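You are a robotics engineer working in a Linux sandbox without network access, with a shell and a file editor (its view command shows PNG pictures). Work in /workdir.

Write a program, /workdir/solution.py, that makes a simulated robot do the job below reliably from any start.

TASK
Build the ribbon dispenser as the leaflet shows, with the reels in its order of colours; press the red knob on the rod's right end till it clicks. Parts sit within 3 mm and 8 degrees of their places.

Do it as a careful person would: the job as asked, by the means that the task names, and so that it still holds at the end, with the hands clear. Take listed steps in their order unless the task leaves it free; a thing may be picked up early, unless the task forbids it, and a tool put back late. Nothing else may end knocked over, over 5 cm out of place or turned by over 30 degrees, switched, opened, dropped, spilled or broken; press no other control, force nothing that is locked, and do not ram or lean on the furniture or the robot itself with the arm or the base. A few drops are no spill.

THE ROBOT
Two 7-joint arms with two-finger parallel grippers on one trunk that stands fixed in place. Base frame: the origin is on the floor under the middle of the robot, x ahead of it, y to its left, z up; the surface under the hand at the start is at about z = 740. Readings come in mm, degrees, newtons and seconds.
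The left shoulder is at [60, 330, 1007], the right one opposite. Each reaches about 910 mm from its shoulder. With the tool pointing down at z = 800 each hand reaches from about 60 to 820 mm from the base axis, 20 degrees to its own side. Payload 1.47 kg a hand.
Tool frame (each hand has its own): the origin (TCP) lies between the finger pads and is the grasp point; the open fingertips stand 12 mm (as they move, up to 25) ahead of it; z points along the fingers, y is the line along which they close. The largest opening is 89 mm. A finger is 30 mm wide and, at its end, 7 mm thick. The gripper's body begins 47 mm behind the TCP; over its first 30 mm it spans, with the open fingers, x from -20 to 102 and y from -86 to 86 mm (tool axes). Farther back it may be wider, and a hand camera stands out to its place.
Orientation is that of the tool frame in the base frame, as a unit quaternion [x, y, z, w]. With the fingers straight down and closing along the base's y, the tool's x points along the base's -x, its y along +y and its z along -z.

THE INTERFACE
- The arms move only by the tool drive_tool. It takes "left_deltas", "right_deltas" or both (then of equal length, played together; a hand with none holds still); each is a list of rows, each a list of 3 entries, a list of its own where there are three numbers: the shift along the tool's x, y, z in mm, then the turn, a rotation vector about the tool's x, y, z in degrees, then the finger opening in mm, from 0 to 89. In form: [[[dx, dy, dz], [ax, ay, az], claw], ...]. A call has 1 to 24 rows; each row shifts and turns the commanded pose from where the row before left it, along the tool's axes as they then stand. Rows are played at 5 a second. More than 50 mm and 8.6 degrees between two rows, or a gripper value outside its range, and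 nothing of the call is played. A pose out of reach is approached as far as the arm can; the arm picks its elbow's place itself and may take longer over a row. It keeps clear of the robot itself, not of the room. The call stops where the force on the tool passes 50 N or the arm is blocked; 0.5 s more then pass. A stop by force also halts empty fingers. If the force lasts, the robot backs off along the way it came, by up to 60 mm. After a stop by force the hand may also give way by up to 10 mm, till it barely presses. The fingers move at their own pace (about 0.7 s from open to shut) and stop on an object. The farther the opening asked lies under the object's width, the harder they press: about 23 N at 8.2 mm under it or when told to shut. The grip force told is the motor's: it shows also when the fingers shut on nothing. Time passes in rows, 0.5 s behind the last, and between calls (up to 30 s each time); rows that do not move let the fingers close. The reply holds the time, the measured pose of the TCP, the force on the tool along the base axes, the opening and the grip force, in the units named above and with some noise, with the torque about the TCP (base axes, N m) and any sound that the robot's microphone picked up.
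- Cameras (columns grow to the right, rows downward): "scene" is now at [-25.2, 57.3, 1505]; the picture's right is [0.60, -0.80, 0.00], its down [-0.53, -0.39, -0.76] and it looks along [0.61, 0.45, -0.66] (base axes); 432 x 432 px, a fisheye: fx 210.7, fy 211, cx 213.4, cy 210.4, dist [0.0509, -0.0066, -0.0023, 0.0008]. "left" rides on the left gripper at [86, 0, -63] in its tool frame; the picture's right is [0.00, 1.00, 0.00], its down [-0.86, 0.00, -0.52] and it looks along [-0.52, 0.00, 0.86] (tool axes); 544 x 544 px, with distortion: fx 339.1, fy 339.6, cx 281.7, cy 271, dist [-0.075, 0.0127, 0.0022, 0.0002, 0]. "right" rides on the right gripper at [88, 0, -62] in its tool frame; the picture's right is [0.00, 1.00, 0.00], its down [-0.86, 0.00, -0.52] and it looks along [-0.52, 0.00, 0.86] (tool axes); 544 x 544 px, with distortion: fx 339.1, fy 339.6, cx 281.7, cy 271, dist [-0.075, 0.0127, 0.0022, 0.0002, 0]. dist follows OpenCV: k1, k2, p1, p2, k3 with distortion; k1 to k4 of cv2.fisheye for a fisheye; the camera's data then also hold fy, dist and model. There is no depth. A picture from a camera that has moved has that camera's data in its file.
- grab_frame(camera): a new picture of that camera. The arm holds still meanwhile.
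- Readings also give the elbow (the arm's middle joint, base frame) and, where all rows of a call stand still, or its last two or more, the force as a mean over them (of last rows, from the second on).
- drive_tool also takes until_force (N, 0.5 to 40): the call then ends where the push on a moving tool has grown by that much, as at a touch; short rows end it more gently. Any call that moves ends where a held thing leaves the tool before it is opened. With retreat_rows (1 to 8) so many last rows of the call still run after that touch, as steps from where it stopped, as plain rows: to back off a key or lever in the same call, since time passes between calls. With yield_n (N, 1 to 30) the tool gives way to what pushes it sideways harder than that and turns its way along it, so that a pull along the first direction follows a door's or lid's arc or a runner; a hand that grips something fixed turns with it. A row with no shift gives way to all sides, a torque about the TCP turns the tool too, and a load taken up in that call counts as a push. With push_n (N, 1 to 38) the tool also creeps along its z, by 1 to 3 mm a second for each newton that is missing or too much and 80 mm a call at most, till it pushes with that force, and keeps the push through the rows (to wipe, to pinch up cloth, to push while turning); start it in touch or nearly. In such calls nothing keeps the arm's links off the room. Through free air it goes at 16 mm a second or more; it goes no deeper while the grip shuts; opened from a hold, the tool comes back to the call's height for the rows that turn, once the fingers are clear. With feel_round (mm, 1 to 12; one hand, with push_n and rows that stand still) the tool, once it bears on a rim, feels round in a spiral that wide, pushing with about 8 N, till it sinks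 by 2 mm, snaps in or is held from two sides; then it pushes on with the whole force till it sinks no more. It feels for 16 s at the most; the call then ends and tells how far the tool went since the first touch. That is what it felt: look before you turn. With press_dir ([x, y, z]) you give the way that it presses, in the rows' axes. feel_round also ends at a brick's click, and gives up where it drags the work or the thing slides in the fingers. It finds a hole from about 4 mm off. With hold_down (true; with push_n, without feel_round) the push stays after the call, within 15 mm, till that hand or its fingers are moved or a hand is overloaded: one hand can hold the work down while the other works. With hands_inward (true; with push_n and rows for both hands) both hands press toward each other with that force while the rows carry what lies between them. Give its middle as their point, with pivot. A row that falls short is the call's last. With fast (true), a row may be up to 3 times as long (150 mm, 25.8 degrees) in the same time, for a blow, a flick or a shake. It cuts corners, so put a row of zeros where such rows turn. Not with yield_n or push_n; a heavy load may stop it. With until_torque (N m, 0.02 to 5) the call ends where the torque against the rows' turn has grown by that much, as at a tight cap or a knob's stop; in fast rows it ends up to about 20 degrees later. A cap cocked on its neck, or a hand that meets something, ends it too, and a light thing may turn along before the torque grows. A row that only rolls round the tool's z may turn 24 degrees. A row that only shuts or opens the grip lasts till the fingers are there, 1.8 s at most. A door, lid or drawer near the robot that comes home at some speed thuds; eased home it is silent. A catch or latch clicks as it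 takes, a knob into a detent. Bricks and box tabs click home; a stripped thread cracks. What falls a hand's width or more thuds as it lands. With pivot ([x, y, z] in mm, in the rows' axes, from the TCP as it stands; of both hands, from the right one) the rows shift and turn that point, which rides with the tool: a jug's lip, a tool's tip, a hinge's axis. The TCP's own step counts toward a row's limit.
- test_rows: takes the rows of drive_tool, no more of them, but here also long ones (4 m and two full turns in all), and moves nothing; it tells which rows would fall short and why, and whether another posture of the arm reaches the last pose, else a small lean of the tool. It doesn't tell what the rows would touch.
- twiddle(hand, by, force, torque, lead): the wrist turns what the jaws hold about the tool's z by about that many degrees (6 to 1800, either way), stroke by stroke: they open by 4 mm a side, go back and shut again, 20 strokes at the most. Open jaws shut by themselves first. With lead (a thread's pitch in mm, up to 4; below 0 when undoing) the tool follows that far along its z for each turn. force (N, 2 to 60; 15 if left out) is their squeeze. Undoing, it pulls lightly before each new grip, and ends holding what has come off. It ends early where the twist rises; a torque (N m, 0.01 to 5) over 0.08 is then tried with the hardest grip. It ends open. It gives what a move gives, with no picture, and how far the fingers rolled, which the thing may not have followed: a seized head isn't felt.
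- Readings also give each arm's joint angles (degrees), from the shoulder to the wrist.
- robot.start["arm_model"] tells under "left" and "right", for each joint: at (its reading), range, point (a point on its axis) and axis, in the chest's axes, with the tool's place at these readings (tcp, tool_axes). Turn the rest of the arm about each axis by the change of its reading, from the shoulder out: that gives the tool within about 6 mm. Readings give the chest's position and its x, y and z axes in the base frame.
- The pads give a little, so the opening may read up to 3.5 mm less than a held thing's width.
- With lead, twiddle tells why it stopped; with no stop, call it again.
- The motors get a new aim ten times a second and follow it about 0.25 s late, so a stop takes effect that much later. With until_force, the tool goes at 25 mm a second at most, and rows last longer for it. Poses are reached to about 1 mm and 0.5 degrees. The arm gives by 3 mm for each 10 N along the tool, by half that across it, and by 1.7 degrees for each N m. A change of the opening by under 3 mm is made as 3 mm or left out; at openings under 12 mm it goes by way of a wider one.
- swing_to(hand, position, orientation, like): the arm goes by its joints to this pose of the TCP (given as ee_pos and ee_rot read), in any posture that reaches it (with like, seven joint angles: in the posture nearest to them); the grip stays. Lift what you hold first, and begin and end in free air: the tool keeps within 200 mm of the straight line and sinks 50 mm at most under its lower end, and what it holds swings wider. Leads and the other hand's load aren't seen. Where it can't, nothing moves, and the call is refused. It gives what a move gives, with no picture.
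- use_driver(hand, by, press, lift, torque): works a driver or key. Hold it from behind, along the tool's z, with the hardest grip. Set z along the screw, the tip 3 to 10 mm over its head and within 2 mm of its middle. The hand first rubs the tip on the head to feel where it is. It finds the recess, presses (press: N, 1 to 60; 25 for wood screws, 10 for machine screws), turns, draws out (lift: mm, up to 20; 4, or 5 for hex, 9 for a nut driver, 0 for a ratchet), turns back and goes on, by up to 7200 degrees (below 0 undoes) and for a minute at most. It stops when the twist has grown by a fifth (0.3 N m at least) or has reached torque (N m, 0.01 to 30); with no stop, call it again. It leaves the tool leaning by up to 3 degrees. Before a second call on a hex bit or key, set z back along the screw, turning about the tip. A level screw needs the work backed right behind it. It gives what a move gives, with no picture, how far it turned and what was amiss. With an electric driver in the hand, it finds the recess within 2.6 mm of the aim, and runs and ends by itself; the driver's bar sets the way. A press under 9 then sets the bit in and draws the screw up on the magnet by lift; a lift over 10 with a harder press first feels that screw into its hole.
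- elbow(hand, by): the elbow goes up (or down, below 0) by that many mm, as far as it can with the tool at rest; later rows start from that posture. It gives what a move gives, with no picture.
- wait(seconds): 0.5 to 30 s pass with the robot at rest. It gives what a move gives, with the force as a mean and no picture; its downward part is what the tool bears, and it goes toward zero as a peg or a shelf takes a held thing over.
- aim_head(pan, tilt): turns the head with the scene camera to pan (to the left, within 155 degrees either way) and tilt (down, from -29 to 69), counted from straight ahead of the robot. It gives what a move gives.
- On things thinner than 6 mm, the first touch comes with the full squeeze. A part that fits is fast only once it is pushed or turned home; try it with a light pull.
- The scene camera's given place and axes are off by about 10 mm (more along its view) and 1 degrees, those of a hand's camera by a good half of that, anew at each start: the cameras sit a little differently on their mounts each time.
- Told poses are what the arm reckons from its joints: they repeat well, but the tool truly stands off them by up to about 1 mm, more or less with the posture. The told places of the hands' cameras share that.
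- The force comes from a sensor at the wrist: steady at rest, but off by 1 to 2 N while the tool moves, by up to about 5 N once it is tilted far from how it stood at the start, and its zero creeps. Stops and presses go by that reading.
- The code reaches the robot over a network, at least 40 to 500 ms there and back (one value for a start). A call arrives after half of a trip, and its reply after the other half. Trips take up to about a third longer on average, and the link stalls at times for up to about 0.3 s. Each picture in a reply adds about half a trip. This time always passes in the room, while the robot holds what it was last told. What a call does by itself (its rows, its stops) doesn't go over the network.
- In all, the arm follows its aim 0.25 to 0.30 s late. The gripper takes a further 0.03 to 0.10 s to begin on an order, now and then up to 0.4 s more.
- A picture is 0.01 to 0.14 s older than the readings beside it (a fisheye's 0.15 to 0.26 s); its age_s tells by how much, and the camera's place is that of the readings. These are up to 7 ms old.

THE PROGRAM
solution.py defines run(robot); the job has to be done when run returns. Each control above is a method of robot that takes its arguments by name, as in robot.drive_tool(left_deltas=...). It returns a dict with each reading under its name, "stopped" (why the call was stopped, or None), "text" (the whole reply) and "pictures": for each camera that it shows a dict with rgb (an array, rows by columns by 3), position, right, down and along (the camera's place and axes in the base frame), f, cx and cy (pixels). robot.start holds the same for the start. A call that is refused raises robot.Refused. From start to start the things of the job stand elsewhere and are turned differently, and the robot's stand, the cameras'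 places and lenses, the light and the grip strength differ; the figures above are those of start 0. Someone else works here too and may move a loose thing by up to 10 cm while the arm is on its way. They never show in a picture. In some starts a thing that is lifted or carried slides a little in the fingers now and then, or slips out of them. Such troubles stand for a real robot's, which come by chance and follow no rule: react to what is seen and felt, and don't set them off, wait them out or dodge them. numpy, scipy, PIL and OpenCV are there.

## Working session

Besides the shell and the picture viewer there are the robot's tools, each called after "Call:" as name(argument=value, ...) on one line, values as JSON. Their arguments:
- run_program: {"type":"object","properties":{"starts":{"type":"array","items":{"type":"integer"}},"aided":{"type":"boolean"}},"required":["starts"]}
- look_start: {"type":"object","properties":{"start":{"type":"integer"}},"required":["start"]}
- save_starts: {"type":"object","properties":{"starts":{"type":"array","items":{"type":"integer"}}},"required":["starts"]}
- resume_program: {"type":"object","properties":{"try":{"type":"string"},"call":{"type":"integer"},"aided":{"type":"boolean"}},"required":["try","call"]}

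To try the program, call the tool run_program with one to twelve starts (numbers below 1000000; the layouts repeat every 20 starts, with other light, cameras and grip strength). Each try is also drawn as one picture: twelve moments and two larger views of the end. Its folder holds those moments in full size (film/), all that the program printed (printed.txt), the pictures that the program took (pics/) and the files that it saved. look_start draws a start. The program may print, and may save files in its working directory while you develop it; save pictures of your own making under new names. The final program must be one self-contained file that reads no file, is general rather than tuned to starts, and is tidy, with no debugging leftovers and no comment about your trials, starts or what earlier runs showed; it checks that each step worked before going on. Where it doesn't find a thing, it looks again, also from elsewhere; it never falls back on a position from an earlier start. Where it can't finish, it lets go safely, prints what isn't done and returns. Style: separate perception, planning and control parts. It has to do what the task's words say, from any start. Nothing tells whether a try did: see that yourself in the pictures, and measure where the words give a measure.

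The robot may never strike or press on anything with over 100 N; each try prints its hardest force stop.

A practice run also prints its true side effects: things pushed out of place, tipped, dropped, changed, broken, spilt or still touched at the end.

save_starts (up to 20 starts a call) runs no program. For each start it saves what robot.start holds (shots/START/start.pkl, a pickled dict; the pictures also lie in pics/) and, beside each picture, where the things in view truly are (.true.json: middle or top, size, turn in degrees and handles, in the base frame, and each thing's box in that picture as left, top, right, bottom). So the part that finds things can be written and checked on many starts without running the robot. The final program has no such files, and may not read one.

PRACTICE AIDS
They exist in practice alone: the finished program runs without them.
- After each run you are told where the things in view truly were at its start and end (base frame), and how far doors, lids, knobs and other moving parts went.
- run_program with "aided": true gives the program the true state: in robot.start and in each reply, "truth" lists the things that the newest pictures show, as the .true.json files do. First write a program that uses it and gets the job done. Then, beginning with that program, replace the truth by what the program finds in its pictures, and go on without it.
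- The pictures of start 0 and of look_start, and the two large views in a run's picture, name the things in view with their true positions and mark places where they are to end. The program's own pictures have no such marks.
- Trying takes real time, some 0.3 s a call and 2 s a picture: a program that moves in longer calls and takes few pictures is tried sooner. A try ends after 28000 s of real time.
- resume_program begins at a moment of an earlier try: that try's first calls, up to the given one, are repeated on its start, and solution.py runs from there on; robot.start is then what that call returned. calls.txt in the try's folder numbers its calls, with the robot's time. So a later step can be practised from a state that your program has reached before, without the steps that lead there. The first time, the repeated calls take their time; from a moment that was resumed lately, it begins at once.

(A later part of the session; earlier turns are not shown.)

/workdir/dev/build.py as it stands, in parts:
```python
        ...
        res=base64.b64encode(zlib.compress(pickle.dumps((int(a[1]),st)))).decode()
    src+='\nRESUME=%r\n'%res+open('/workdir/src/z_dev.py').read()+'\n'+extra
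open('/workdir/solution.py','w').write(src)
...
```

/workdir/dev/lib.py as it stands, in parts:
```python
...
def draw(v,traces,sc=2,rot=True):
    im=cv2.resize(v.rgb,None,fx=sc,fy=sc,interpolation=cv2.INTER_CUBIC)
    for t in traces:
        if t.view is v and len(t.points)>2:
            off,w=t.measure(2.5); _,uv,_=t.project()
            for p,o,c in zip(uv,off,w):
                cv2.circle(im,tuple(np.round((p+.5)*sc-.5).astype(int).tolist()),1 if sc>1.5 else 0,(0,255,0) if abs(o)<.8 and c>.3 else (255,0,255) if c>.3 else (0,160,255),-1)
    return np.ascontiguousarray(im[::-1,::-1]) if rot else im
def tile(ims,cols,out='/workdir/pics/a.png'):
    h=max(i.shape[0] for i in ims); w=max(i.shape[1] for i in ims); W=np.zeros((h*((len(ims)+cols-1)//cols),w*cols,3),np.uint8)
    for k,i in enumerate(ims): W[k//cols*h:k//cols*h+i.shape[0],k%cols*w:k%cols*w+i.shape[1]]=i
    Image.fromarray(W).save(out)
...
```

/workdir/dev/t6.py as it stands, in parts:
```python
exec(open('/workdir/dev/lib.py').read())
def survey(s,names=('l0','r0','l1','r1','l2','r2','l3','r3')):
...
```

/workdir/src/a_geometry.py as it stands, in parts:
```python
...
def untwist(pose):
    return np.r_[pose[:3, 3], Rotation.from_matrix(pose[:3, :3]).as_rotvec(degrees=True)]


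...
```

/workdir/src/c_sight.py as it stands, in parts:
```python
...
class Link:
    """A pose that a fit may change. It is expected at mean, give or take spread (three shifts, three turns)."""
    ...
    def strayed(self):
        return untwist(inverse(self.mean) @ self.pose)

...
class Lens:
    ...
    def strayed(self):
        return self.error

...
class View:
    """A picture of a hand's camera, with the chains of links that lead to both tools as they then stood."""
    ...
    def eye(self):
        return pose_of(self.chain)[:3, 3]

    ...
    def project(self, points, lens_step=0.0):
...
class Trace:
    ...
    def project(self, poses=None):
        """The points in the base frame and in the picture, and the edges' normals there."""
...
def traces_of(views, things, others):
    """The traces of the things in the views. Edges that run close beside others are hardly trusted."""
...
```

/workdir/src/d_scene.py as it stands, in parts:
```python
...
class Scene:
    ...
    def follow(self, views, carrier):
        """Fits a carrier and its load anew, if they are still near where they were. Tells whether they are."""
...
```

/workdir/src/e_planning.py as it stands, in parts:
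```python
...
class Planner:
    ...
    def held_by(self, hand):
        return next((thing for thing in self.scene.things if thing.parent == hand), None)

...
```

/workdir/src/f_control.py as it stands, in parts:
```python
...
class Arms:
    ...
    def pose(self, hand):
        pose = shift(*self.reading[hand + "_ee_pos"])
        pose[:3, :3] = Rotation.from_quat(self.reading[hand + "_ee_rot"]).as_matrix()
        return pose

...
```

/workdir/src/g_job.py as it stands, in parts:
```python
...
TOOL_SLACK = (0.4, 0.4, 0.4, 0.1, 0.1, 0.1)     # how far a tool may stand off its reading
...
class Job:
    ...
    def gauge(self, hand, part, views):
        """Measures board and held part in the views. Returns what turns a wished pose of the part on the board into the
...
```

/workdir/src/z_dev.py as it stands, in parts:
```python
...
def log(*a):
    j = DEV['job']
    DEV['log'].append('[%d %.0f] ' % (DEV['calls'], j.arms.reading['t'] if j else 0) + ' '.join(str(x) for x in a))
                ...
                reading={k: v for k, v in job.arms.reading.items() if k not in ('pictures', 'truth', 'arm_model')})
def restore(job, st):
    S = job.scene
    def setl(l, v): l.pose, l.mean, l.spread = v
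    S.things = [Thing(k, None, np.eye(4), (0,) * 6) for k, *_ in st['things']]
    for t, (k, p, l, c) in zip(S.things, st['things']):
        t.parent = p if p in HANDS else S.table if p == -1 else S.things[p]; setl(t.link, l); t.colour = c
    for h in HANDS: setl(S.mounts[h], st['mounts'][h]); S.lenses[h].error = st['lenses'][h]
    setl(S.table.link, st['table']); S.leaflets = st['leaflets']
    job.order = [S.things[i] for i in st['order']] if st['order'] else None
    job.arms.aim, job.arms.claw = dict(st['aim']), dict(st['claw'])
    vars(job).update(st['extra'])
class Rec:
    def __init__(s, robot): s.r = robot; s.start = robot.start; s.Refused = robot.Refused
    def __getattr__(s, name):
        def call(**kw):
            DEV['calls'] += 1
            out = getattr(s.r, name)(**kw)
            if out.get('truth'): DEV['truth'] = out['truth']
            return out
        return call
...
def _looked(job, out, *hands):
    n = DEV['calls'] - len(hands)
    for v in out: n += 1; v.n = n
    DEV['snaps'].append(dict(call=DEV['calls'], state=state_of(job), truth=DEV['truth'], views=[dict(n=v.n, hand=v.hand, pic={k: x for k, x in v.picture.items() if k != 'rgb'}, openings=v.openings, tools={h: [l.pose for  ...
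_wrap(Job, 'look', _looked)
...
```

View /workdir/runs/010_start2/film.png

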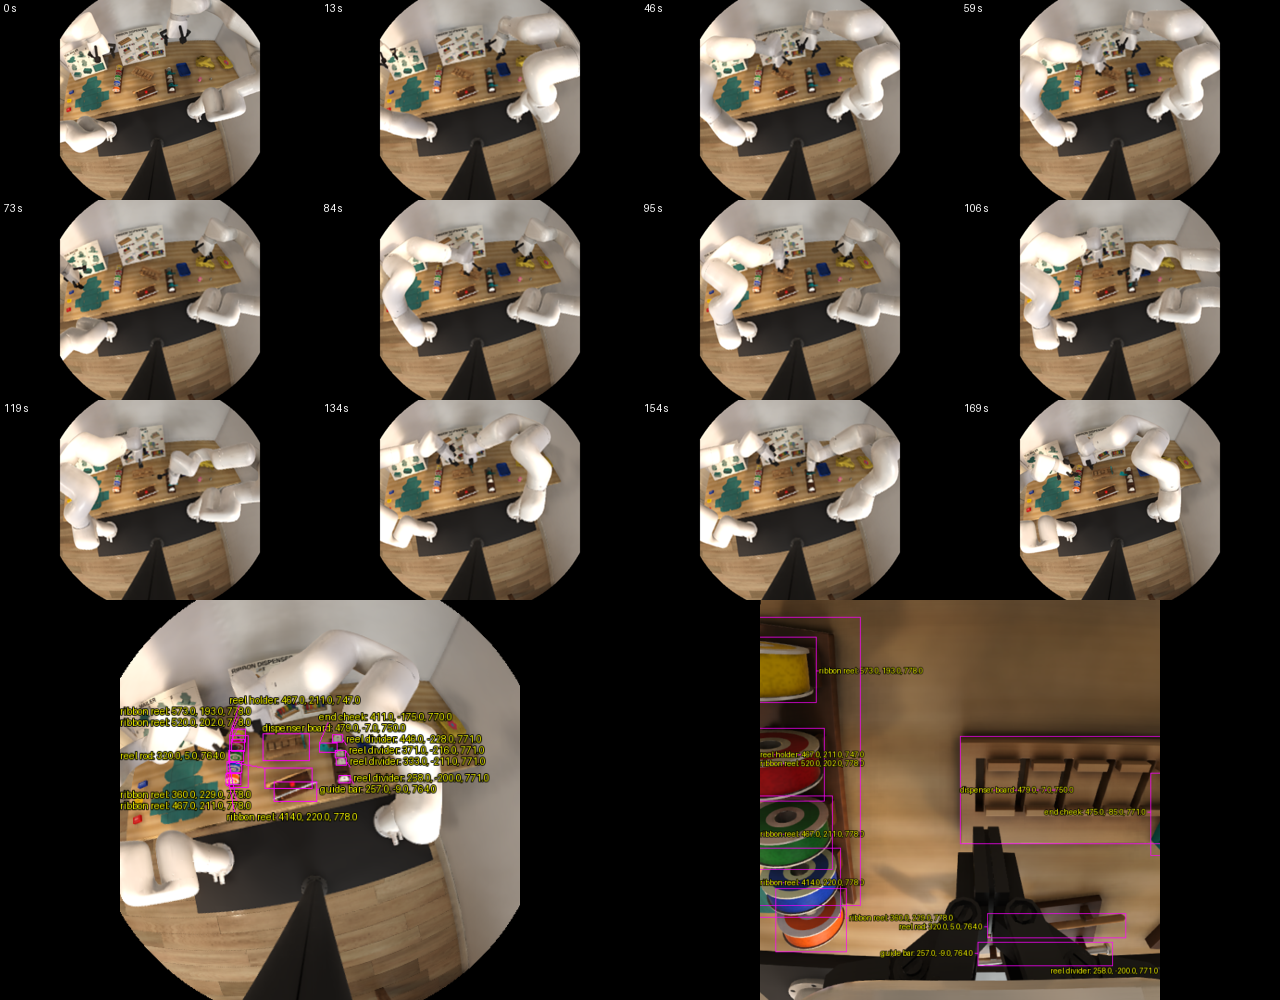

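```bash
cd /workdir && cat > dev/lg.sh <<'E'
#!/bin/bash
# lg.sh run from to
awk -v a=$2 -v b=$3 '{n=substr($1,2)+0; if(n>=a&&n<=b)print}' /workdir/runs/$1*/log.txt | sed 's/STOP stopped in row/STOP row/; s/(.* hand): the force on.*much//; s/{.until_force.: /f/; s/ slack.*//; s/  */ /g; s/\[ /[/g' | cut -c1-170
E
chmod +x dev/lg.sh; dev/lg.sh 010_start0 150 215; echo; dev/lg.sh 010_start1 201 223
```

```text
[150 288] l 3 p [400. 326. 910.9] e [0.3 -0.6 0.6 0. 0.1 0. ] F [-0.35 0.5 0.06] w 88.4 
[152 288] follow [151, 152] board True [456.8 168.9 740.8] yaw -81.5 moved [0.08 -0.49 0.01] agree 0.73
[152 288] gauge [151, 152] divider True [-0.08 -0.21 0.46 -3.23 -0.09 0.16] agree 0.47 0.77
[153 290] r 7 f5} p [456. 215.4 817.1] e [0.5 -0.3 -0.6 -0.1 0.1 -0. ] F [-0.1 -0.4 -0.5] w 5.9 
[154 292] r 3 f5} p [455.2 216.2 810.2] e [-0.3 0.5 -0. 0. 0.1 -0.1] F [0.1 -0.3 -0.3] w 5.9 
[155 293] r 2 p [455.7 215.6 810.9] e [0.2 -0.1 0.7 0. 0.1 -0.1] F [0.1 -0.2 -0.3] w 5.9 
[156 294] r 7 f4} p [455.4 215.7 800. ] e [-0.2 0.1 4.8 0. 0. -0. ] F [0.1 -0.1 -0.3] w 5.9 STOP row 6 (right hand): the force on the tool changed by as muc
[157 296] r 3 p [455.1 215.5 819.7] e [-0.4 -0.2 -0.3 -0.1 -0. 0.1] F [-0.3 -0.3 -0.7] w 5.9 
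[158 297] r 3 p [455.9 215.7 843.9] e [0.3 0.1 0.5 -0. 0.1 -0.2] F [-0.18 -0.38 -0.12] w 5.9 
[159 299] l 3 p [399.9 326.1 910.8] e [0.7 -0.3 0.5 0. 0.1 0. ] F [0.15 0.14 -0.01] w 88.4 
[161 299] follow [160, 161] board True [456.8 168.8 740.8] yaw -81.5 moved [0.18 -0.03 -0.01] agree 0.74
[161 299] gauge [160, 161] divider True [-0.09 -0.05 0.67 -2.6 -0.07 0.12] agree 0.56 0.77
[162 301] r 7 f5} p [456.2 215.4 817.6] e [0.1 -0.3 -0.2 0.3 -0.5 0.1] F [0.1 -0.4 -0.6] w 5.9 
[163 302] r 3 f5} p [455.6 216. 810.1] e [-0.5 0.3 -0.2 -0.1 0.2 0. ] F [0.1 -0.2 -0.2] w 5.9 
[164 304] r 2 p [455.6 215.8 809.8] e [-0.5 0.1 -0.5 -0.1 0.2 0. ] F [0.1 -0.6 -0.3] w 5.9 
[165 304] r 2 p [456.2 215.6 810.4] e [0.1 -0.1 0.1 0.2 -0.6 0.1] F [-0.3 -0.2 -0.6] w 5.9 
[166 306] r 2 p [456.3 215.6 810.8] e [0.2 -0.1 0.5 -0.2 0.2 0. ] F [-0.3 -0.2 -0.3] w 5.9 
[167 307] r 7 f4} p [456.4 215.6 806.7] e [0.2 -0. 11.5 -0.1 0.1 0. ] F [-0.3 -0.4 -0.3] w 5.9 STOP row 4 (right hand): the force on the tool changed by as muc
[168 308] r 3 p [456. 215.8 826.8] e [-0.3 0.2 0.1 0.1 0. 0. ] F [0.2 -0.8 -0.6] w 5.9 
[169 309] r 3 p [456.9 215.6 843.2] e [0.6 0. -0.4 0.3 -0.1 0. ] F [-0.27 -0.37 -0.37] w 5.9 
[170 311] l 3 p [399.9 326.1 910.8] e [0.7 -0.1 0.5 0. 0.1 0. ] F [0.12 0.14 0.05] w 88.4 
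[172 311] follow [171, 172] board True [456.7 168.7 740.8] yaw -81.6 moved [0.01 -0.16 -0.11] agree 0.75
[172 311] gauge [171, 172] divider True [-0.11 -0.04 0.46 -2.03 -0.1 0.04] agree 0.67 0.75
[173 314] r 7 f5} p [456.4 215.3 818.5] e [-0.2 -0.4 0.5 -0.1 0.1 -0. ] F [-0.1 -0.6 -0.6] w 5.9 
[174 315] r 3 f5} p [456.4 215.3 810.5] e [-0.2 -0.4 -0. -0.1 0.1 -0. ] F [0. -0.5 -0.6] w 5.9 
[175 316] r 2 p [457.3 216.1 810.7] e [0.7 0.4 0.2 -0.1 0.1 -0. ] F [0.2 -0.3 -0.5] w 5.9 
[176 317] r 2 p [456.5 215.3 810.6] e [-0.1 -0.4 0.1 -0.1 0.1 -0. ] F [0. -0.3 -0.7] w 5.9 
[177 318] r 2 p [456.3 215.6 810.1] e [-0.3 -0.1 -0.4 0.2 -0.5 0.1] F [-0.4 -0.6 -0.6] w 5.9 
[178 319] r 7 f4} p [456.4 215.5 807.6] e [0. -0.1 12.9 -0.1 -0.2 0. ] F [-0.4 -0.5 -0.9] w 5.9 STOP row 4 (right hand): the force on the tool changed by as muc
[179 320] r 3 p [456.2 216. 828. ] e [-0.2 0.5 0.4 0.1 -0. 0. ] F [-0.2 -0.5 -0.6] w 5.9 
[180 322] r 3 p [456.9 215.8 843.8] e [0. 0.2 -0.2 0. 0.2 -0. ] F [0.04 -0.56 -0.32] w 5.9 
[181 324] l 3 p [399.9 326.1 910.8] e [0.5 -0.2 0.5 -0. 0.1 -0.1] F [-0.01 0.13 0.16] w 88.4 
[183 324] follow [182, 183] board True [456.4 169.2 740.8] yaw -81.5 moved [-0.49 -0.19 0.1 ] agree 0.73
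[183 324] gauge [182, 183] divider True [-0.13 0.69 0.41 -1.22 -0.09 0.02] agree 0.59 0.66
[184 326] r 7 f5} p [456.5 216.6 818.4] e [-0.3 0.3 -0. -0.2 0. 0.1] F [-0.1 -0.4 -0.7] w 5.9 
[185 327] r 3 f5} p [457.3 216. 810.6] e [0.5 -0.3 -0.3 -0.1 0. -0.3] F [-0.1 -0.5 -0.1] w 5.9 
[186 328] r 2 p [457.3 216.1 810.9] e [0.5 -0.2 -0. -0.2 0. 0.1] F [-0.2 -0.2 -0.6] w 5.9 
[187 329] r 2 p [456.4 217. 811. ] e [-0.4 0.7 0.1 0.3 -0.2 0.2] F [-0.2 -0.3 -0.6] w 5.9 
[188 330] r 2 p [456.1 215.5 811. ] e [-0.7 -0.8 0.1 -0.1 0. -0.3] F [-0.1 -0.4 -0.6] w 5.9 
[189 331] r 2 p [457.4 216.4 811.5] e [0.6 0.1 0.6 -0.2 0.1 0.1] F [-0.1 -0.4 -0.4] w 5.9 
[190 333] r 7 f4} p [457.3 216.4 799.2] e [0.1 0. 3.4 -0.1 0. 0. ] F [0. -0.5 -0.1] w 5.9 STOP row 7 (right hand): the force on the tool changed by as muc
[191 335] r 3 p [457.3 216.4 799.2] e [0. 0. 0. -0. -0.1 0. ] F [-0.07 -0.24 -0.29] w 18.0 
[192 337] r 6 p [446.6 214.8 847.8] e [0.1 -0.1 -0.2 -0. -0. 0. ] F [-0.2 -0.3 -0.4] w 18.0 
[193 337] follow [193] board True [457.1 168.9 740.8] yaw -81.7 moved [0.4 0.56 -0.18] agree 0.66
[193 337] sees [193] divider True [0.01 0.2 0.14 -0.17 0.15 -0.37] agree 0.73
[193 337] == lower_in reel real 465 cpu 34
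[193 337] grasp left reel cost 0.6 way [0. 0. 0.] hold [0. 0. 0.]
[194 343] l 22 p [527.2 354.1 862.2] e [0.1 0.4 -0.1 -0. -0.2 -0.1] F [0.3 0.29 0.24] w 88.4 
[195 343] follow [195] reel holder True [473.8 356.6 740.8] yaw 176.5 moved [-0.63 0.36 -0.02] agree 0.82
[195 343] sees [195] reel True [0.24 -0.02 0.08 -0. -0.04 0. ] agree 0.85
[196 345] l 4 p [527.3 352.9 847.5] e [-0.2 -0.4 -0. -0. -0.1 -0.2] F [0.1 0.1 0.1] w 69.7 
[197 348] l 7 f5} p [527.2 353.6 795.5] e [-0.2 0.3 -0. -0. -0.1 -0.2] F [0.2 0.1 0.2] w 69.7 
[198 349] l 2 p [527.8 353.2 792.1] e [0.4 -0.1 -0.4 -0. -0.1 0.3] F [0. 0. 0.1] w 69.7 
[199 351] l 3 p [527.7 353.2 792.4] e [0. -0. 0.2 0. 0.1 0.1] F [-0.16 -0.05 0.28] w 56.0 
[200 353] l 10 p [527.4 353. 799.8] e [-0.3 -0.2 -0.6 0. 0. 0. ] F [0.24 -0.13 -0.24] w 56.0 
[201 356] l 10 p [528.3 353.2 814. ] e [0.8 0.1 0. 0. 0. 0. ] F [0.14 0.02 -0.61] w 56.0 
[202 358] l 9 p [528. 352.9 792.3] e [0.3 -0.3 -0.1 0. 0. 0. ] F [0.1 0.3 0.7] w 56.0 
[203 360] l 3 p [528. 352.9 792.3] e [0.1 -0.1 -0. 0. 0. 0. ] F [0.01 0.16 0.22] w 69.7 
[204 361] l 3 p [527.4 353.4 842.6] e [-0.6 0.5 0.3 0. 0. 0. ] F [-0.3 0. -0.1] w 69.7 
[204 361] grasp left reel cost 0.6 way [0. 0. 0.] hold [0. 0. 0.]
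[205 363] l 3 p [527.2 352.4 862.1] e [-0.3 -0.9 -0.4 0. 0.3 -0.2] F [-0.16 0.01 0.3 ] w 88.4 
[206 363] follow [206] reel holder True [473.8 356. 740.8] yaw 176.5 moved [-0.04 0.63 0.01] agree 0.81
[206 363] sees [206] reel True [0.03 0.02 0.16 0. 0.02 -0.03] agree 0.87
[207 364] l 4 p [527.7 353. 847.7] e [0.1 0.4 0.1 -0.1 0.2 -0.1] F [-0.3 0.2 0.3] w 69.7 
[208 367] l 7 f5} p [527.5 352.8 794.8] e [-0.1 0.2 -0.8 -0.1 0.1 0.2] F [-0.2 0.3 0.2] w 69.7 
[209 368] l 2 p [527.7 353. 793.2] e [0.1 0.4 0.6 0. 0.1 0.2] F [-0.1 -0.1 0.2] w 69.7 
[210 370] l 3 p [528. 352.7 793.5] e [0.3 -0.2 0.5 0.2 -0.2 -0.2] F [-0.06 -0.08 1.28] w 56.0 
[211 372] l 10 p [527.4 353. 800.6] e [-0.5 0.2 -0.8 -0. -0.1 -0. ] F [-0.31 0.05 -0.23] w 56.0 
[212 374] l 4 p [528. 352.3 793.8] e [0.1 -0.5 0.4 -0. -0.1 -0. ] F [0.3 0. 0. ] w 56.0 
[213 375] l 3 p [528.2 352.2 793.1] e [0.2 -0.2 -0.6 -0. -0. -0. ] F [0.14 0.34 0.07] w 69.7 
[214 376] l 3 p [528.5 352.1 843.2] e [0.3 -0.1 -0.1 -0. -0. -0. ] F [-0.1 0.1 0. ] w 69.7 
[214 376] grasp left reel cost 0.6 way [0. 0. 0.] hold [0. 0. 0.]
[215 378] l 3 p [527.4 352.9 862.7] e [-0.2 0.3 0.1 0.1 -0.1 -0. ] F [-0.14 0.24 0.33] w 88.4 

[202 380] follow [201, 202] board True [542.9 62.6 740.1] yaw -71.2 moved [0.86 0.54 -0.2 ] agree 0.60
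[202 380] gauge [201, 202] reel True [-0.12 -0.04 1.06 0. 0.03 -0.22] agree 0.92 0.88
[203 382] l 3 f5} p [543.1 96.5 842.9] e [-0.3 -0.1 0.1 0.3 0.1 -0.2] F [-0.6 -0.4 0. ] w 56.0 
[204 383] l 17 f4} p [543.4 96.6 839.6] e [0.2 0.1 44.7 0.1 0. -0.1] F [-1.2 -0.5 1. ] w 56.0 STOP row 3 
[205 384] l 3 p [543.6 96.9 859.8] e [0.3 0.3 0.2 0. 0. -0. ] F [-1.1 -0.4 0. ] w 56.0 
[206 386] l 3 p [543. 96.2 847.6] e [-0.3 0.1 -0.3 -0.3 -0.1 0.3] F [-0.81 -0.59 -0.1 ] w 56.0 
[207 388] r 3 p [541.1 -29.1 931.7] e [0.2 0.1 -0.3 0. 0.2 -0. ] F [0.38 0.05 -0.26] w 88.8 
[209 388] follow [208, 209] board True [543.1 62.3 740.1] yaw -71.2 moved [0.86 -0.08 -0.02] agree 0.59
[209 388] gauge [208, 209] reel True [-0.12 -0.04 1.08 -0. 0.01 -0.24] agree 0.91 0.88
[210 390] l 2 f5} p [543.4 95.9 842.6] e [-0.2 -0.3 -0.1 0.3 0.1 -0.1] F [-1. -0.2 0.1] w 56.0 
[211 391] l 17 f4} p [543.9 95.4 839.7] e [0.4 -0.6 45.1 0.1 0. -0. ] F [-1.3 -0.4 1.3] w 56.0 STOP row 4 
[212 392] l 3 p [543.5 96. 859.7] e [-0.3 0.4 0. 0. 0. -0. ] F [-1. -0.5 -0.6] w 56.0 
[213 394] l 3 p [543.9 96. 847.5] e [0.4 0.3 -0.4 -0.3 -0.1 -0.1] F [-0.92 -0.42 -0.25] w 56.0 
[214 395] r 3 p [541. -29.1 931.8] e [-0.3 0.6 -0.2 0. 0.2 0. ] F [0.39 0.04 -0.27] w 88.8 
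[216 395] follow [215, 216] board True [543.1 62.7 740.1] yaw -71.1 moved [-0.05 -0.08 -0.07] agree 0.61
[216 395] gauge [215, 216] reel True [-0.12 -0.05 1.07 -0. 0.01 -0.23] agree 0.91 0.90
[217 397] l 3 f5} p [543.1 97.2 842.7] e [-0.3 0.2 0.1 -0.2 -0.1 -0.1] F [-1.1 -0.4 0.2] w 56.0 
[218 402] l 17 f4} p [543.7 96.8 797.6] e [0.5 -0.3 2.9 -0.1 -0. -0. ] F [-1. -0.3 0.4] w 56.0 STOP row 17 (left hand): the force on the tool changed by as muc
[219 403] l 3 p [543.8 96.8 797.6] e [0.2 -0.1 0. -0. -0. -0. ] F [-1.15 -0.24 0.27] w 66.4 
[220 405] l 6 p [543.2 97.2 847.5] e [-0.2 0.3 -0.1 -0. -0. -0. ] F [-1.1 0. -0.1] w 66.4 
[221 405] follow [221] board True [542.6 62.1 740.1] yaw -71.1 moved [1.11 -0.75 -0.06] agree 0.75
[221 405] sees [221] reel True [0.98 0.17 -0.09 -0. -1.13 -0.98] agree 0.66
[221 405] == lower_in reel real 522 cpu 39
[221 405] grasp left reel cost 1.4 way [10. 0. 0.] hold [0. 0. 0.]
[222 410] l 19 p [627.1 268.5 861.1] e [-0. -0.6 0.6 -0. -0.2 -0. ] F [-1.29 -0.08 -0.1 ] w 88.8 
[223 410] follow [223] reel holder True [518.5 274.1 740.1] yaw 169.8 moved [-0.11 -0.64 -0.14] agree 0.85
[223 410] sees [223] reel True [-0.39 0.2 0.11 0. 0.2 -0.02] agree 0.90
```

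```bash
cd /workdir && cat > dev/snap.py <<'E'
exec(open('/workdir/dev/lib.py').read())
_z=open('/workdir/src/z_dev.py').read()
exec(_z[_z.index('def restore'):_z.index('class Rec')])
class Fake:
    def __init__(s,r): s.start=r
_cache={}
def snaps(run):
    d=glob.glob(f'/workdir/runs/{run}*/snaps.pkl')[0]
    if d not in _cache: _cache[d]=pickle.load(open(d,'rb'))
    return os.path.dirname(d),_cache[d]
def load(run,*calls):
    """Job in the state of the last of these looks, with their views."""
    d,D=snaps(run); sn=[s for s in D['snaps'] if any(v['n'] in calls for v in s['views'])]
    st=sn[-1]['state']; J=Job(Fake(st['reading'])); restore(J,st); views=[]; made={}
    for s in sn:
        for v in s['views']:
            if v['n'] not in calls: continue
            rgb=np.array(Image.open(f"{d}/pics/{v['n']:03d}_{v['hand']}.png").convert('RGB'))
            tools={h:made.setdefault((h,c[0].tobytes()),[Link(c[0]),Link(np.eye(4),TOOL_SLACK)]) for h,c in v['tools'].items()}
            w=View(dict(v['pic'],rgb=rgb),v['hand'],J.scene.mounts[v['hand']],J.scene.lenses[v['hand']],tools,v['openings']); w.n=v['n']; views.append(w); J.latest[w.hand]=w
    J.truth=sn[-1]['truth']
    return J,views
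def show(J,views,things=None,centre=None,r=130,sc=3,cols=None,out='/workdir/pics/a.png',raw=False):
    S=J.scene; tr=traces_of(views,things or S.things,S.things); ims=[]
    for v in views:
        for t in ([[],tr] if raw else [tr]):
            im=draw(v,t,sc,rot=False)
            if centre is not None:
                c=np.clip(v.project(np.array([centre]))[0],r,544-r).astype(int); im=im[(c[1]-r)*sc:(c[1]+r)*sc,(c[0]-r)*sc:(c[0]+r)*sc]
            ims.append(im[::-1,::-1])
    tile(ims,cols or min(len(ims),2),out)
E
cat > /tmp/x.py <<'E'
exec(open('/workdir/dev/snap.py').read())
J,V=load('010_start0',151,152); S=J.scene; p=J.planner.held_by('right')
print(S.follow(V,J.board),S.gauge(V,p),untwist(J.hold['right']@p.link.pose))
show(J,V,centre=p.pose(V[0].tools)[:3,3],r=120,raw=True)
print([t for t in J.truth if 'divider' in t['name']][-2:])
E
OMP_NUM_THREADS=1 python3 /tmp/x.py
```

```text
Traceback (most recent call last):
  File "/tmp/x.py", line 2, in <module>
    J,V=load('010_start0',151,152); S=J.scene; p=J.planner.held_by('right')
        ~~~~^^^^^^^^^^^^^^^^^^^^^^
  File "<string>", line 18, in load
FileNotFoundError: [Errno 2] No such file or directory: '/workdir/runs/010_start0/pics/151_left.png'
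```

View /workdir/pics/a.png

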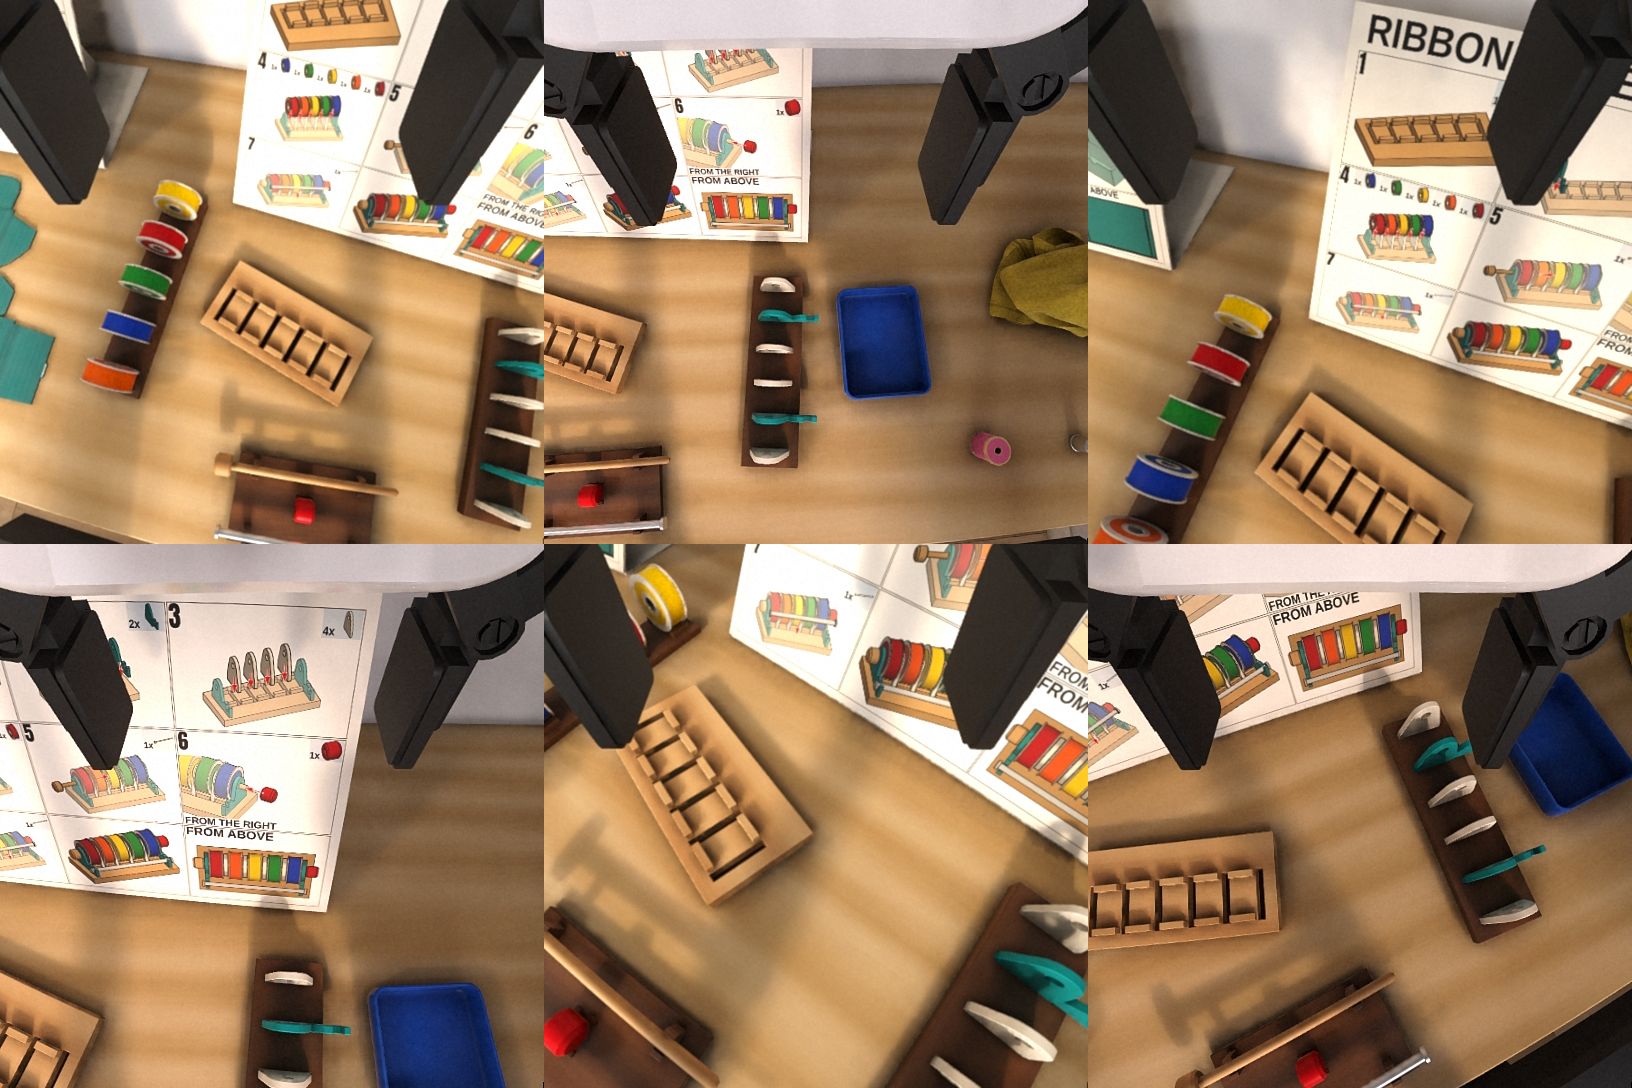

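```bash
cd /workdir && ls runs/010_start0/pics | grep png | tr '\n' ' '; du -sh runs/010_start0; sed -n 148,154p runs/010_start0/calls.txt
```

```text
000_left.png 000_right.png 000_scene.png 005_left.png 007_right.png 009_left.png 012_right.png 014_left.png 017_right.png 019_left.png 021_right.png 024_right.png 026_left.png 029_left.png 047_left.png 049_right.png 064_right.png 077_left.png 078_right.png 085_left.png 088_right.png 100_left.png 101_right.png 108_left.png 110_right.png 121_left.png 122_right.png 129_left.png 131_right.png 142_left.png 143_right.png 149_left.png 152_right.png 162_left.png 163_right.png 169_left.png 172_right.png 182_left.png 183_right.png 191_left.png 192_right.png 203_left.png 204_right.png 215_left.png 216_right.png 227_left.png 229_left.png 241_left.png 252_left.png 266_left.png 277_right.png 278_left.png 283_right.png 286_left.png 296_left.png 307_right.png 308_left.png 315_right.png 317_left.png 328_right.png 329_left.png 334_right.png 336_left.png 347_right.png 348_left.png 353_right.png 356_left.png 367_right.png 368_left.png 374_right.png 376_left.png 388_right.png 35M	runs/010_start0
148 280.9 s drive_tool
149 286.1 s drive_tool
150 287.8 s drive_tool
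151 287.9 s grab_frame
152 288.0 s grab_frame
153 290.4 s drive_tool
154 291.6 s drive_tool
```

```bash
cd /workdir && python3 - <<'E'
p='dev/snap.py'; s=open(p).read()
s=s.replace('''rgb=np.array(Image.open(f"{d}/pics/{v['n']:03d}_{v['hand']}.png").convert('RGB'))''','''rgb=np.array(Image.open(picfile(d,D,v['n'])).convert('RGB'))''')
s=s.replace('def load(','''def picfile(d,D,n):
    ns=[v['n'] for s in D['snaps'] for v in s['views']]
    fs=sorted((f for f in glob.glob(d+'/pics/*.png') if 'scene' not in f),key=lambda f:int(os.path.basename(f).split('_')[0]))
    return fs[len(fs)-len(ns)+ns.index(n)]
def load(''')
open(p,'w').write(s)
E
OMP_NUM_THREADS=1 python3 /tmp/x.py
```

```text
True True [-0.08 -0.21  0.46 -3.23 -0.09  0.16]
[{'name': 'reel divider', 'centre': [466.0, 185.0, 771.0], 'size': [6.0, 44.0, 54.0], 'yaw': 98.0, 'tilt': 0, 'foot_top_z': [744.0, 798.0]}, {'name': 'reel divider', 'centre': [463.0, 216.0, 815.0], 'size': [6.0, 44.0, 54.0], 'yaw': 98.0, 'tilt': 0, 'foot_top_z': [788.0, 842.0]}]
```

View /workdir/pics/a.png

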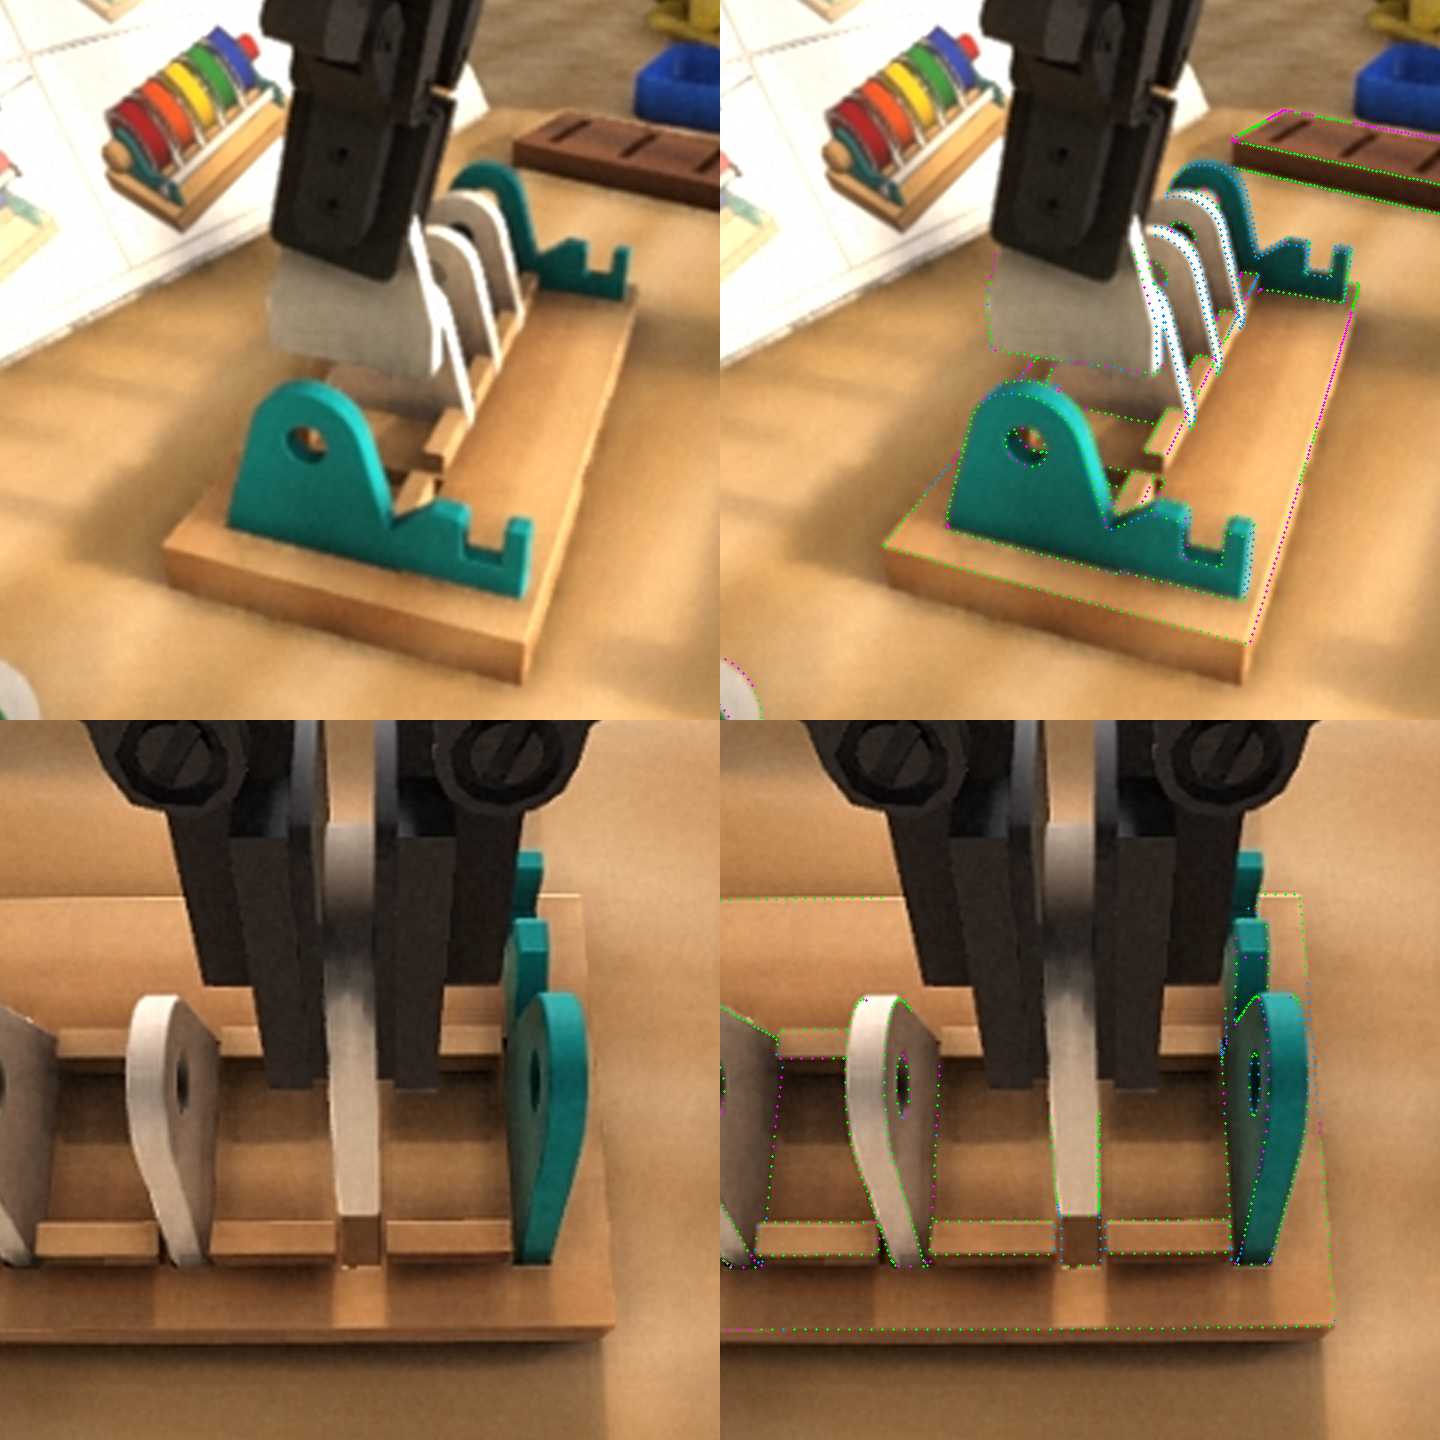

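```bash
cd /workdir && dev/lg.sh 010_start0 105 125; echo; dev/lg.sh 010_start1 101 121; cat > /tmp/x.py <<'E'
exec(open('/workdir/dev/snap.py').read())
J,V=load('010_start1',201,202); S=J.scene; p=J.planner.held_by('left')
print(S.follow(V,J.board),S.gauge(V,p),untwist(J.hold['left']@p.link.pose))
for t in S.load(J.board): print(t.kind,t.link.strayed())
show(J,V,centre=p.pose(V[0].tools)[:3,3],r=160,sc=2,raw=True)
E
OMP_NUM_THREADS=1 python3 /tmp/x.py
```

```text
[105 204] r 15 p [392.9 -76.5 868.3] e [0.2 0. -0.3 0. 0.1 -0.1] F [-0.26 -0.18 -0.58] w 88.7 
[106 204] follow [106] plate holder True [412.2 -78.9 740.8] yaw 174.5 moved [-1.14 1.03 -0.51] agree 0.84
[106 204] sees [106] divider True [0.18 -0.08 0.01 0.05 0.42 -0.61] agree 0.75
[107 206] r 4 p [392.5 -77. 853.5] e [0. -0.1 -0.1 -0. 0. 0.3] F [0.1 -0.2 -0.3] w 23.6 
[108 208] r 7 f5} p [392.8 -76.9 802.1] e [-0.1 0.1 0.5 -0. 0. -0.2] F [-0.2 -0.2 -0.4] w 23.6 
[109 210] r 2 p [393. -76.7 798. ] e [0.1 0.3 -0.6 -0. 0. -0.2] F [0.2 -0.3 -0.4] w 23.6 
[110 211] r 3 p [392.9 -76.7 798. ] e [-0.1 0.1 -0.2 -0. 0. 0.1] F [0.03 -0.34 -0.18] w 5.9 
[111 214] r 10 p [393.2 -76.5 805.7] e [0.3 0.2 -0.4 -0. 0. 0. ] F [-0.07 0. -0.52] w 5.9 
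[112 216] r 10 p [393.1 -76.9 819.7] e [-0. -0.3 -0.1 -0. 0. 0. ] F [-0.11 -0.09 -0.38] w 5.9 
[113 221] r 21 p [470.8 154. 844.6] e [0.5 -0.3 0. -0.2 -0. -0. ] F [-0.01 -0.37 -0.52] w 5.9 
[114 223] l 3 p [408.2 263.5 910.7] e [-0.2 -0.5 0.4 0.1 0.1 0.1] F [-0.33 0.56 0.24] w 88.4 
[116 223] follow [115, 116] board True [457.1 168.4 740.8] yaw -81.5 moved [-0.46 0.07 -0.07] agree 0.78
[116 223] gauge [115, 116] divider True [-0.1 0.6 -2.37 0.33 -0.1 0.07] agree 0.68 0.73
[117 225] r 6 f5} p [470.3 155.1 820.7] e [0.5 0.4 -0.6 0.2 0.1 -0.1] F [0.1 -0.2 -0.3] w 5.9 
[118 227] r 3 f5} p [469.6 154.6 813.8] e [-0.2 -0.1 0. 0.2 0.1 -0.1] F [-0.1 0. -0.2] w 5.9 
[119 228] r 7 f4} p [469.8 154.5 801.5] e [0.1 -0.1 3.2 0. 0.1 -0. ] F [0.6 -0.3 0.2] w 5.9 STOP row 7 (right hand): the force on the tool changed by as muc
[120 230] r 3 p [469.8 154.5 801.5] e [0. -0. -0. 0. -0.1 -0. ] F [0.18 -0.23 -0.15] w 18.0 
[121 232] r 6 p [469.8 154.5 851.8] e [-0.2 0.3 0.3 -0. 0.1 -0. ] F [-0.3 -0.4 -0.1] w 18.0 
[122 232] follow [122] board True [456.8 168.2 740.8] yaw -81.7 moved [0.13 -0.32 -0.19] agree 0.66
[122 232] sees [122] divider True [-0.01 0.04 -0.12 0.02 0.18 -0.66] agree 0.77
[122 232] == lower_in divider real 306 cpu 27
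[122 232] grasp right divider cost 0.3 way [0. 0. 0.] hold [0. 0. -90.]
[123 236] r 16 p [430.3 -80.8 869.1] e [-0.5 0.1 0.5 0.1 0. 0.1] F [-0.04 -0.46 -0.51] w 88.4 
[124 236] follow [124] plate holder True [413. -78.6 740.8] yaw 174.4 moved [-0.8 -0.38 -0.14] agree 0.90
[124 236] sees [124] divider True [0.01 -0.01 -0.01 -0.01 0.27 -0.08] agree 0.87
[125 238] r 5 p [430.9 -80.2 853.1] e [-0.3 0.2 -0.5 -0.2 0.1 0.1] F [0.1 -0.2 -0.3] w 24.5 

[101 183] follow [101] plate holder True [469.8 -132.3 740.1] yaw 7.1 moved [0.29 1.25 0.61] agree 0.80
[101 183] sees [101] divider True [-0.23 0.03 -0. -0. -0.07 0.34] agree 0.78
[102 185] r 4 p [450.4 -134.6 852.6] e [-0.3 0. -0.3 -0.1 0.2 0.2] F [0.2 0.4 -0.3] w 23.7 
[103 188] r 7 f5} p [450.8 -134.8 801.3] e [0. -0.2 0.4 -0.1 0.2 0.2] F [0.1 0.4 0.2] w 23.7 
[104 188] r 2 p [450.8 -134.6 798.2] e [0. 0. 0.3 -0.1 0.2 -0.4] F [0.1 0.2 -0.1] w 23.7 
[105 190] r 3 p [450.7 -134.6 798.3] e [-0.1 0. 0.2 0. 0.1 -0.1] F [-0.03 -0.01 0.1 ] w 6.0 
[106 193] r 10 p [450.5 -134.1 806.1] e [-0.2 0.5 -0.1 -0.1 -0. -0. ] F [0.38 -0.08 -0.36] w 6.0 
[107 196] r 10 p [450.7 -134. 819.9] e [0.1 0.3 -0.2 -0. -0. -0. ] F [0.32 -0.02 -0.18] w 6.0 
[107 196] route right short inf
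[108 198] l 10 p [369.2 420.3 980.9] e [-0.8 0.3 0.8 -0. 0. 0.2] F [-0.5 -0.1 -0.1] w 88.8 
[109 202] r 17 p [558.2 53.7 843. ] e [0.4 -0.5 -0.9 -0.2 0.2 -0.1] F [0.03 0.1 -0.43] w 6.0 
[110 206] l 10 p [512.5 153.3 925.3] e [0.4 0.2 -0.7 0. -0.1 -0.2] F [-0.54 -0.49 -0.16] w 88.8 
[112 206] follow [111, 112] board True [543. 64.6 740.1] yaw -71.1 moved [0.9 0.34 0.15] agree 0.81
[112 206] gauge [111, 112] divider True [0.03 -0.7 -2.03 0.01 -0.07 -0.09] agree 0.81 0.63
[113 208] r 6 f5} p [558.9 53. 818.9] e [-0.2 -0.1 -0.1 -0.1 -0.1 0.2] F [0.2 0. -0.2] w 6.0 
[114 209] r 3 f5} p [559.2 53.2 811.6] e [0.1 0.1 0.1 -0.1 -0.1 0.2] F [0.2 0.2 -0.2] w 6.0 
[115 211] r 7 f4} p [559.4 53.4 800.3] e [0.2 0.2 4.2 -0. -0. 0.1] F [0.4 0. -0.1] w 6.0 STOP row 7 (right hand): the force on the tool changed by as muc
[116 213] r 3 p [559.4 53.5 800.3] e [0.1 0.2 -0. -0. -0. 0. ] F [0.39 -0.02 -0.43] w 18.1 
[117 215] r 6 p [559.3 53.5 850.1] e [-0.3 -0.2 -0.2 -0. -0. 0. ] F [0.1 -0.1 -0.4] w 18.1 
[118 215] follow [118] board True [542.4 65.6 740.1] yaw -71.2 moved [-1.13 -0.29 -0.09] agree 0.79
[118 215] sees [118] divider True [0.05 0.25 0.08 -0.29 0.45 -0.06] agree 0.74
[118 215] == lower_in divider real 292 cpu 26
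[118 215] grasp right divider cost 0.2 way [0. 0. 0.] hold [0. 0. -90.]
[119 218] r 12 p [488.3 -129.2 868.3] e [-0.4 0.4 0.4 -0.2 -0.1 0.1] F [0.32 -0.25 -0.27] w 88.8 
[120 218] follow [120] plate holder True [469.4 -132. 740.1] yaw 7.4 moved [-0.27 0.34 0.25] agree 0.83
[120 218] sees [120] divider True [-0.03 0.05 -0.03 -0.05 0.16 0.16] agree 0.80
[121 220] r 5 p [489.3 -129.5 852.5] e [1. -0.1 -0.4 0.1 -0. -0. ] F [0.4 -0.1 0. ] w 23.7 
True True [-0.12 -0.04  1.06  0.    0.03 -0.22]
reel [ 0.18 -0.26 -0.22  0.   -0.12  1.05]
divider [ 0.11  0.33 -0.05 -0.25 -0.79  0.49]
cheek [-0.04  0.23 -0.12 -0.41 -0.72  0.16]
divider [ 0.12  0.42 -0.   -0.21 -0.45  0.3 ]
divider [ 0.23  0.11  0.39 -0.2   0.07  0.55]
cheek [-0.03 -0.07 -0.06  0.06 -0.66  0.09]
divider [ 0.09  0.39  0.02 -0.24 -0.06  0.19]
```

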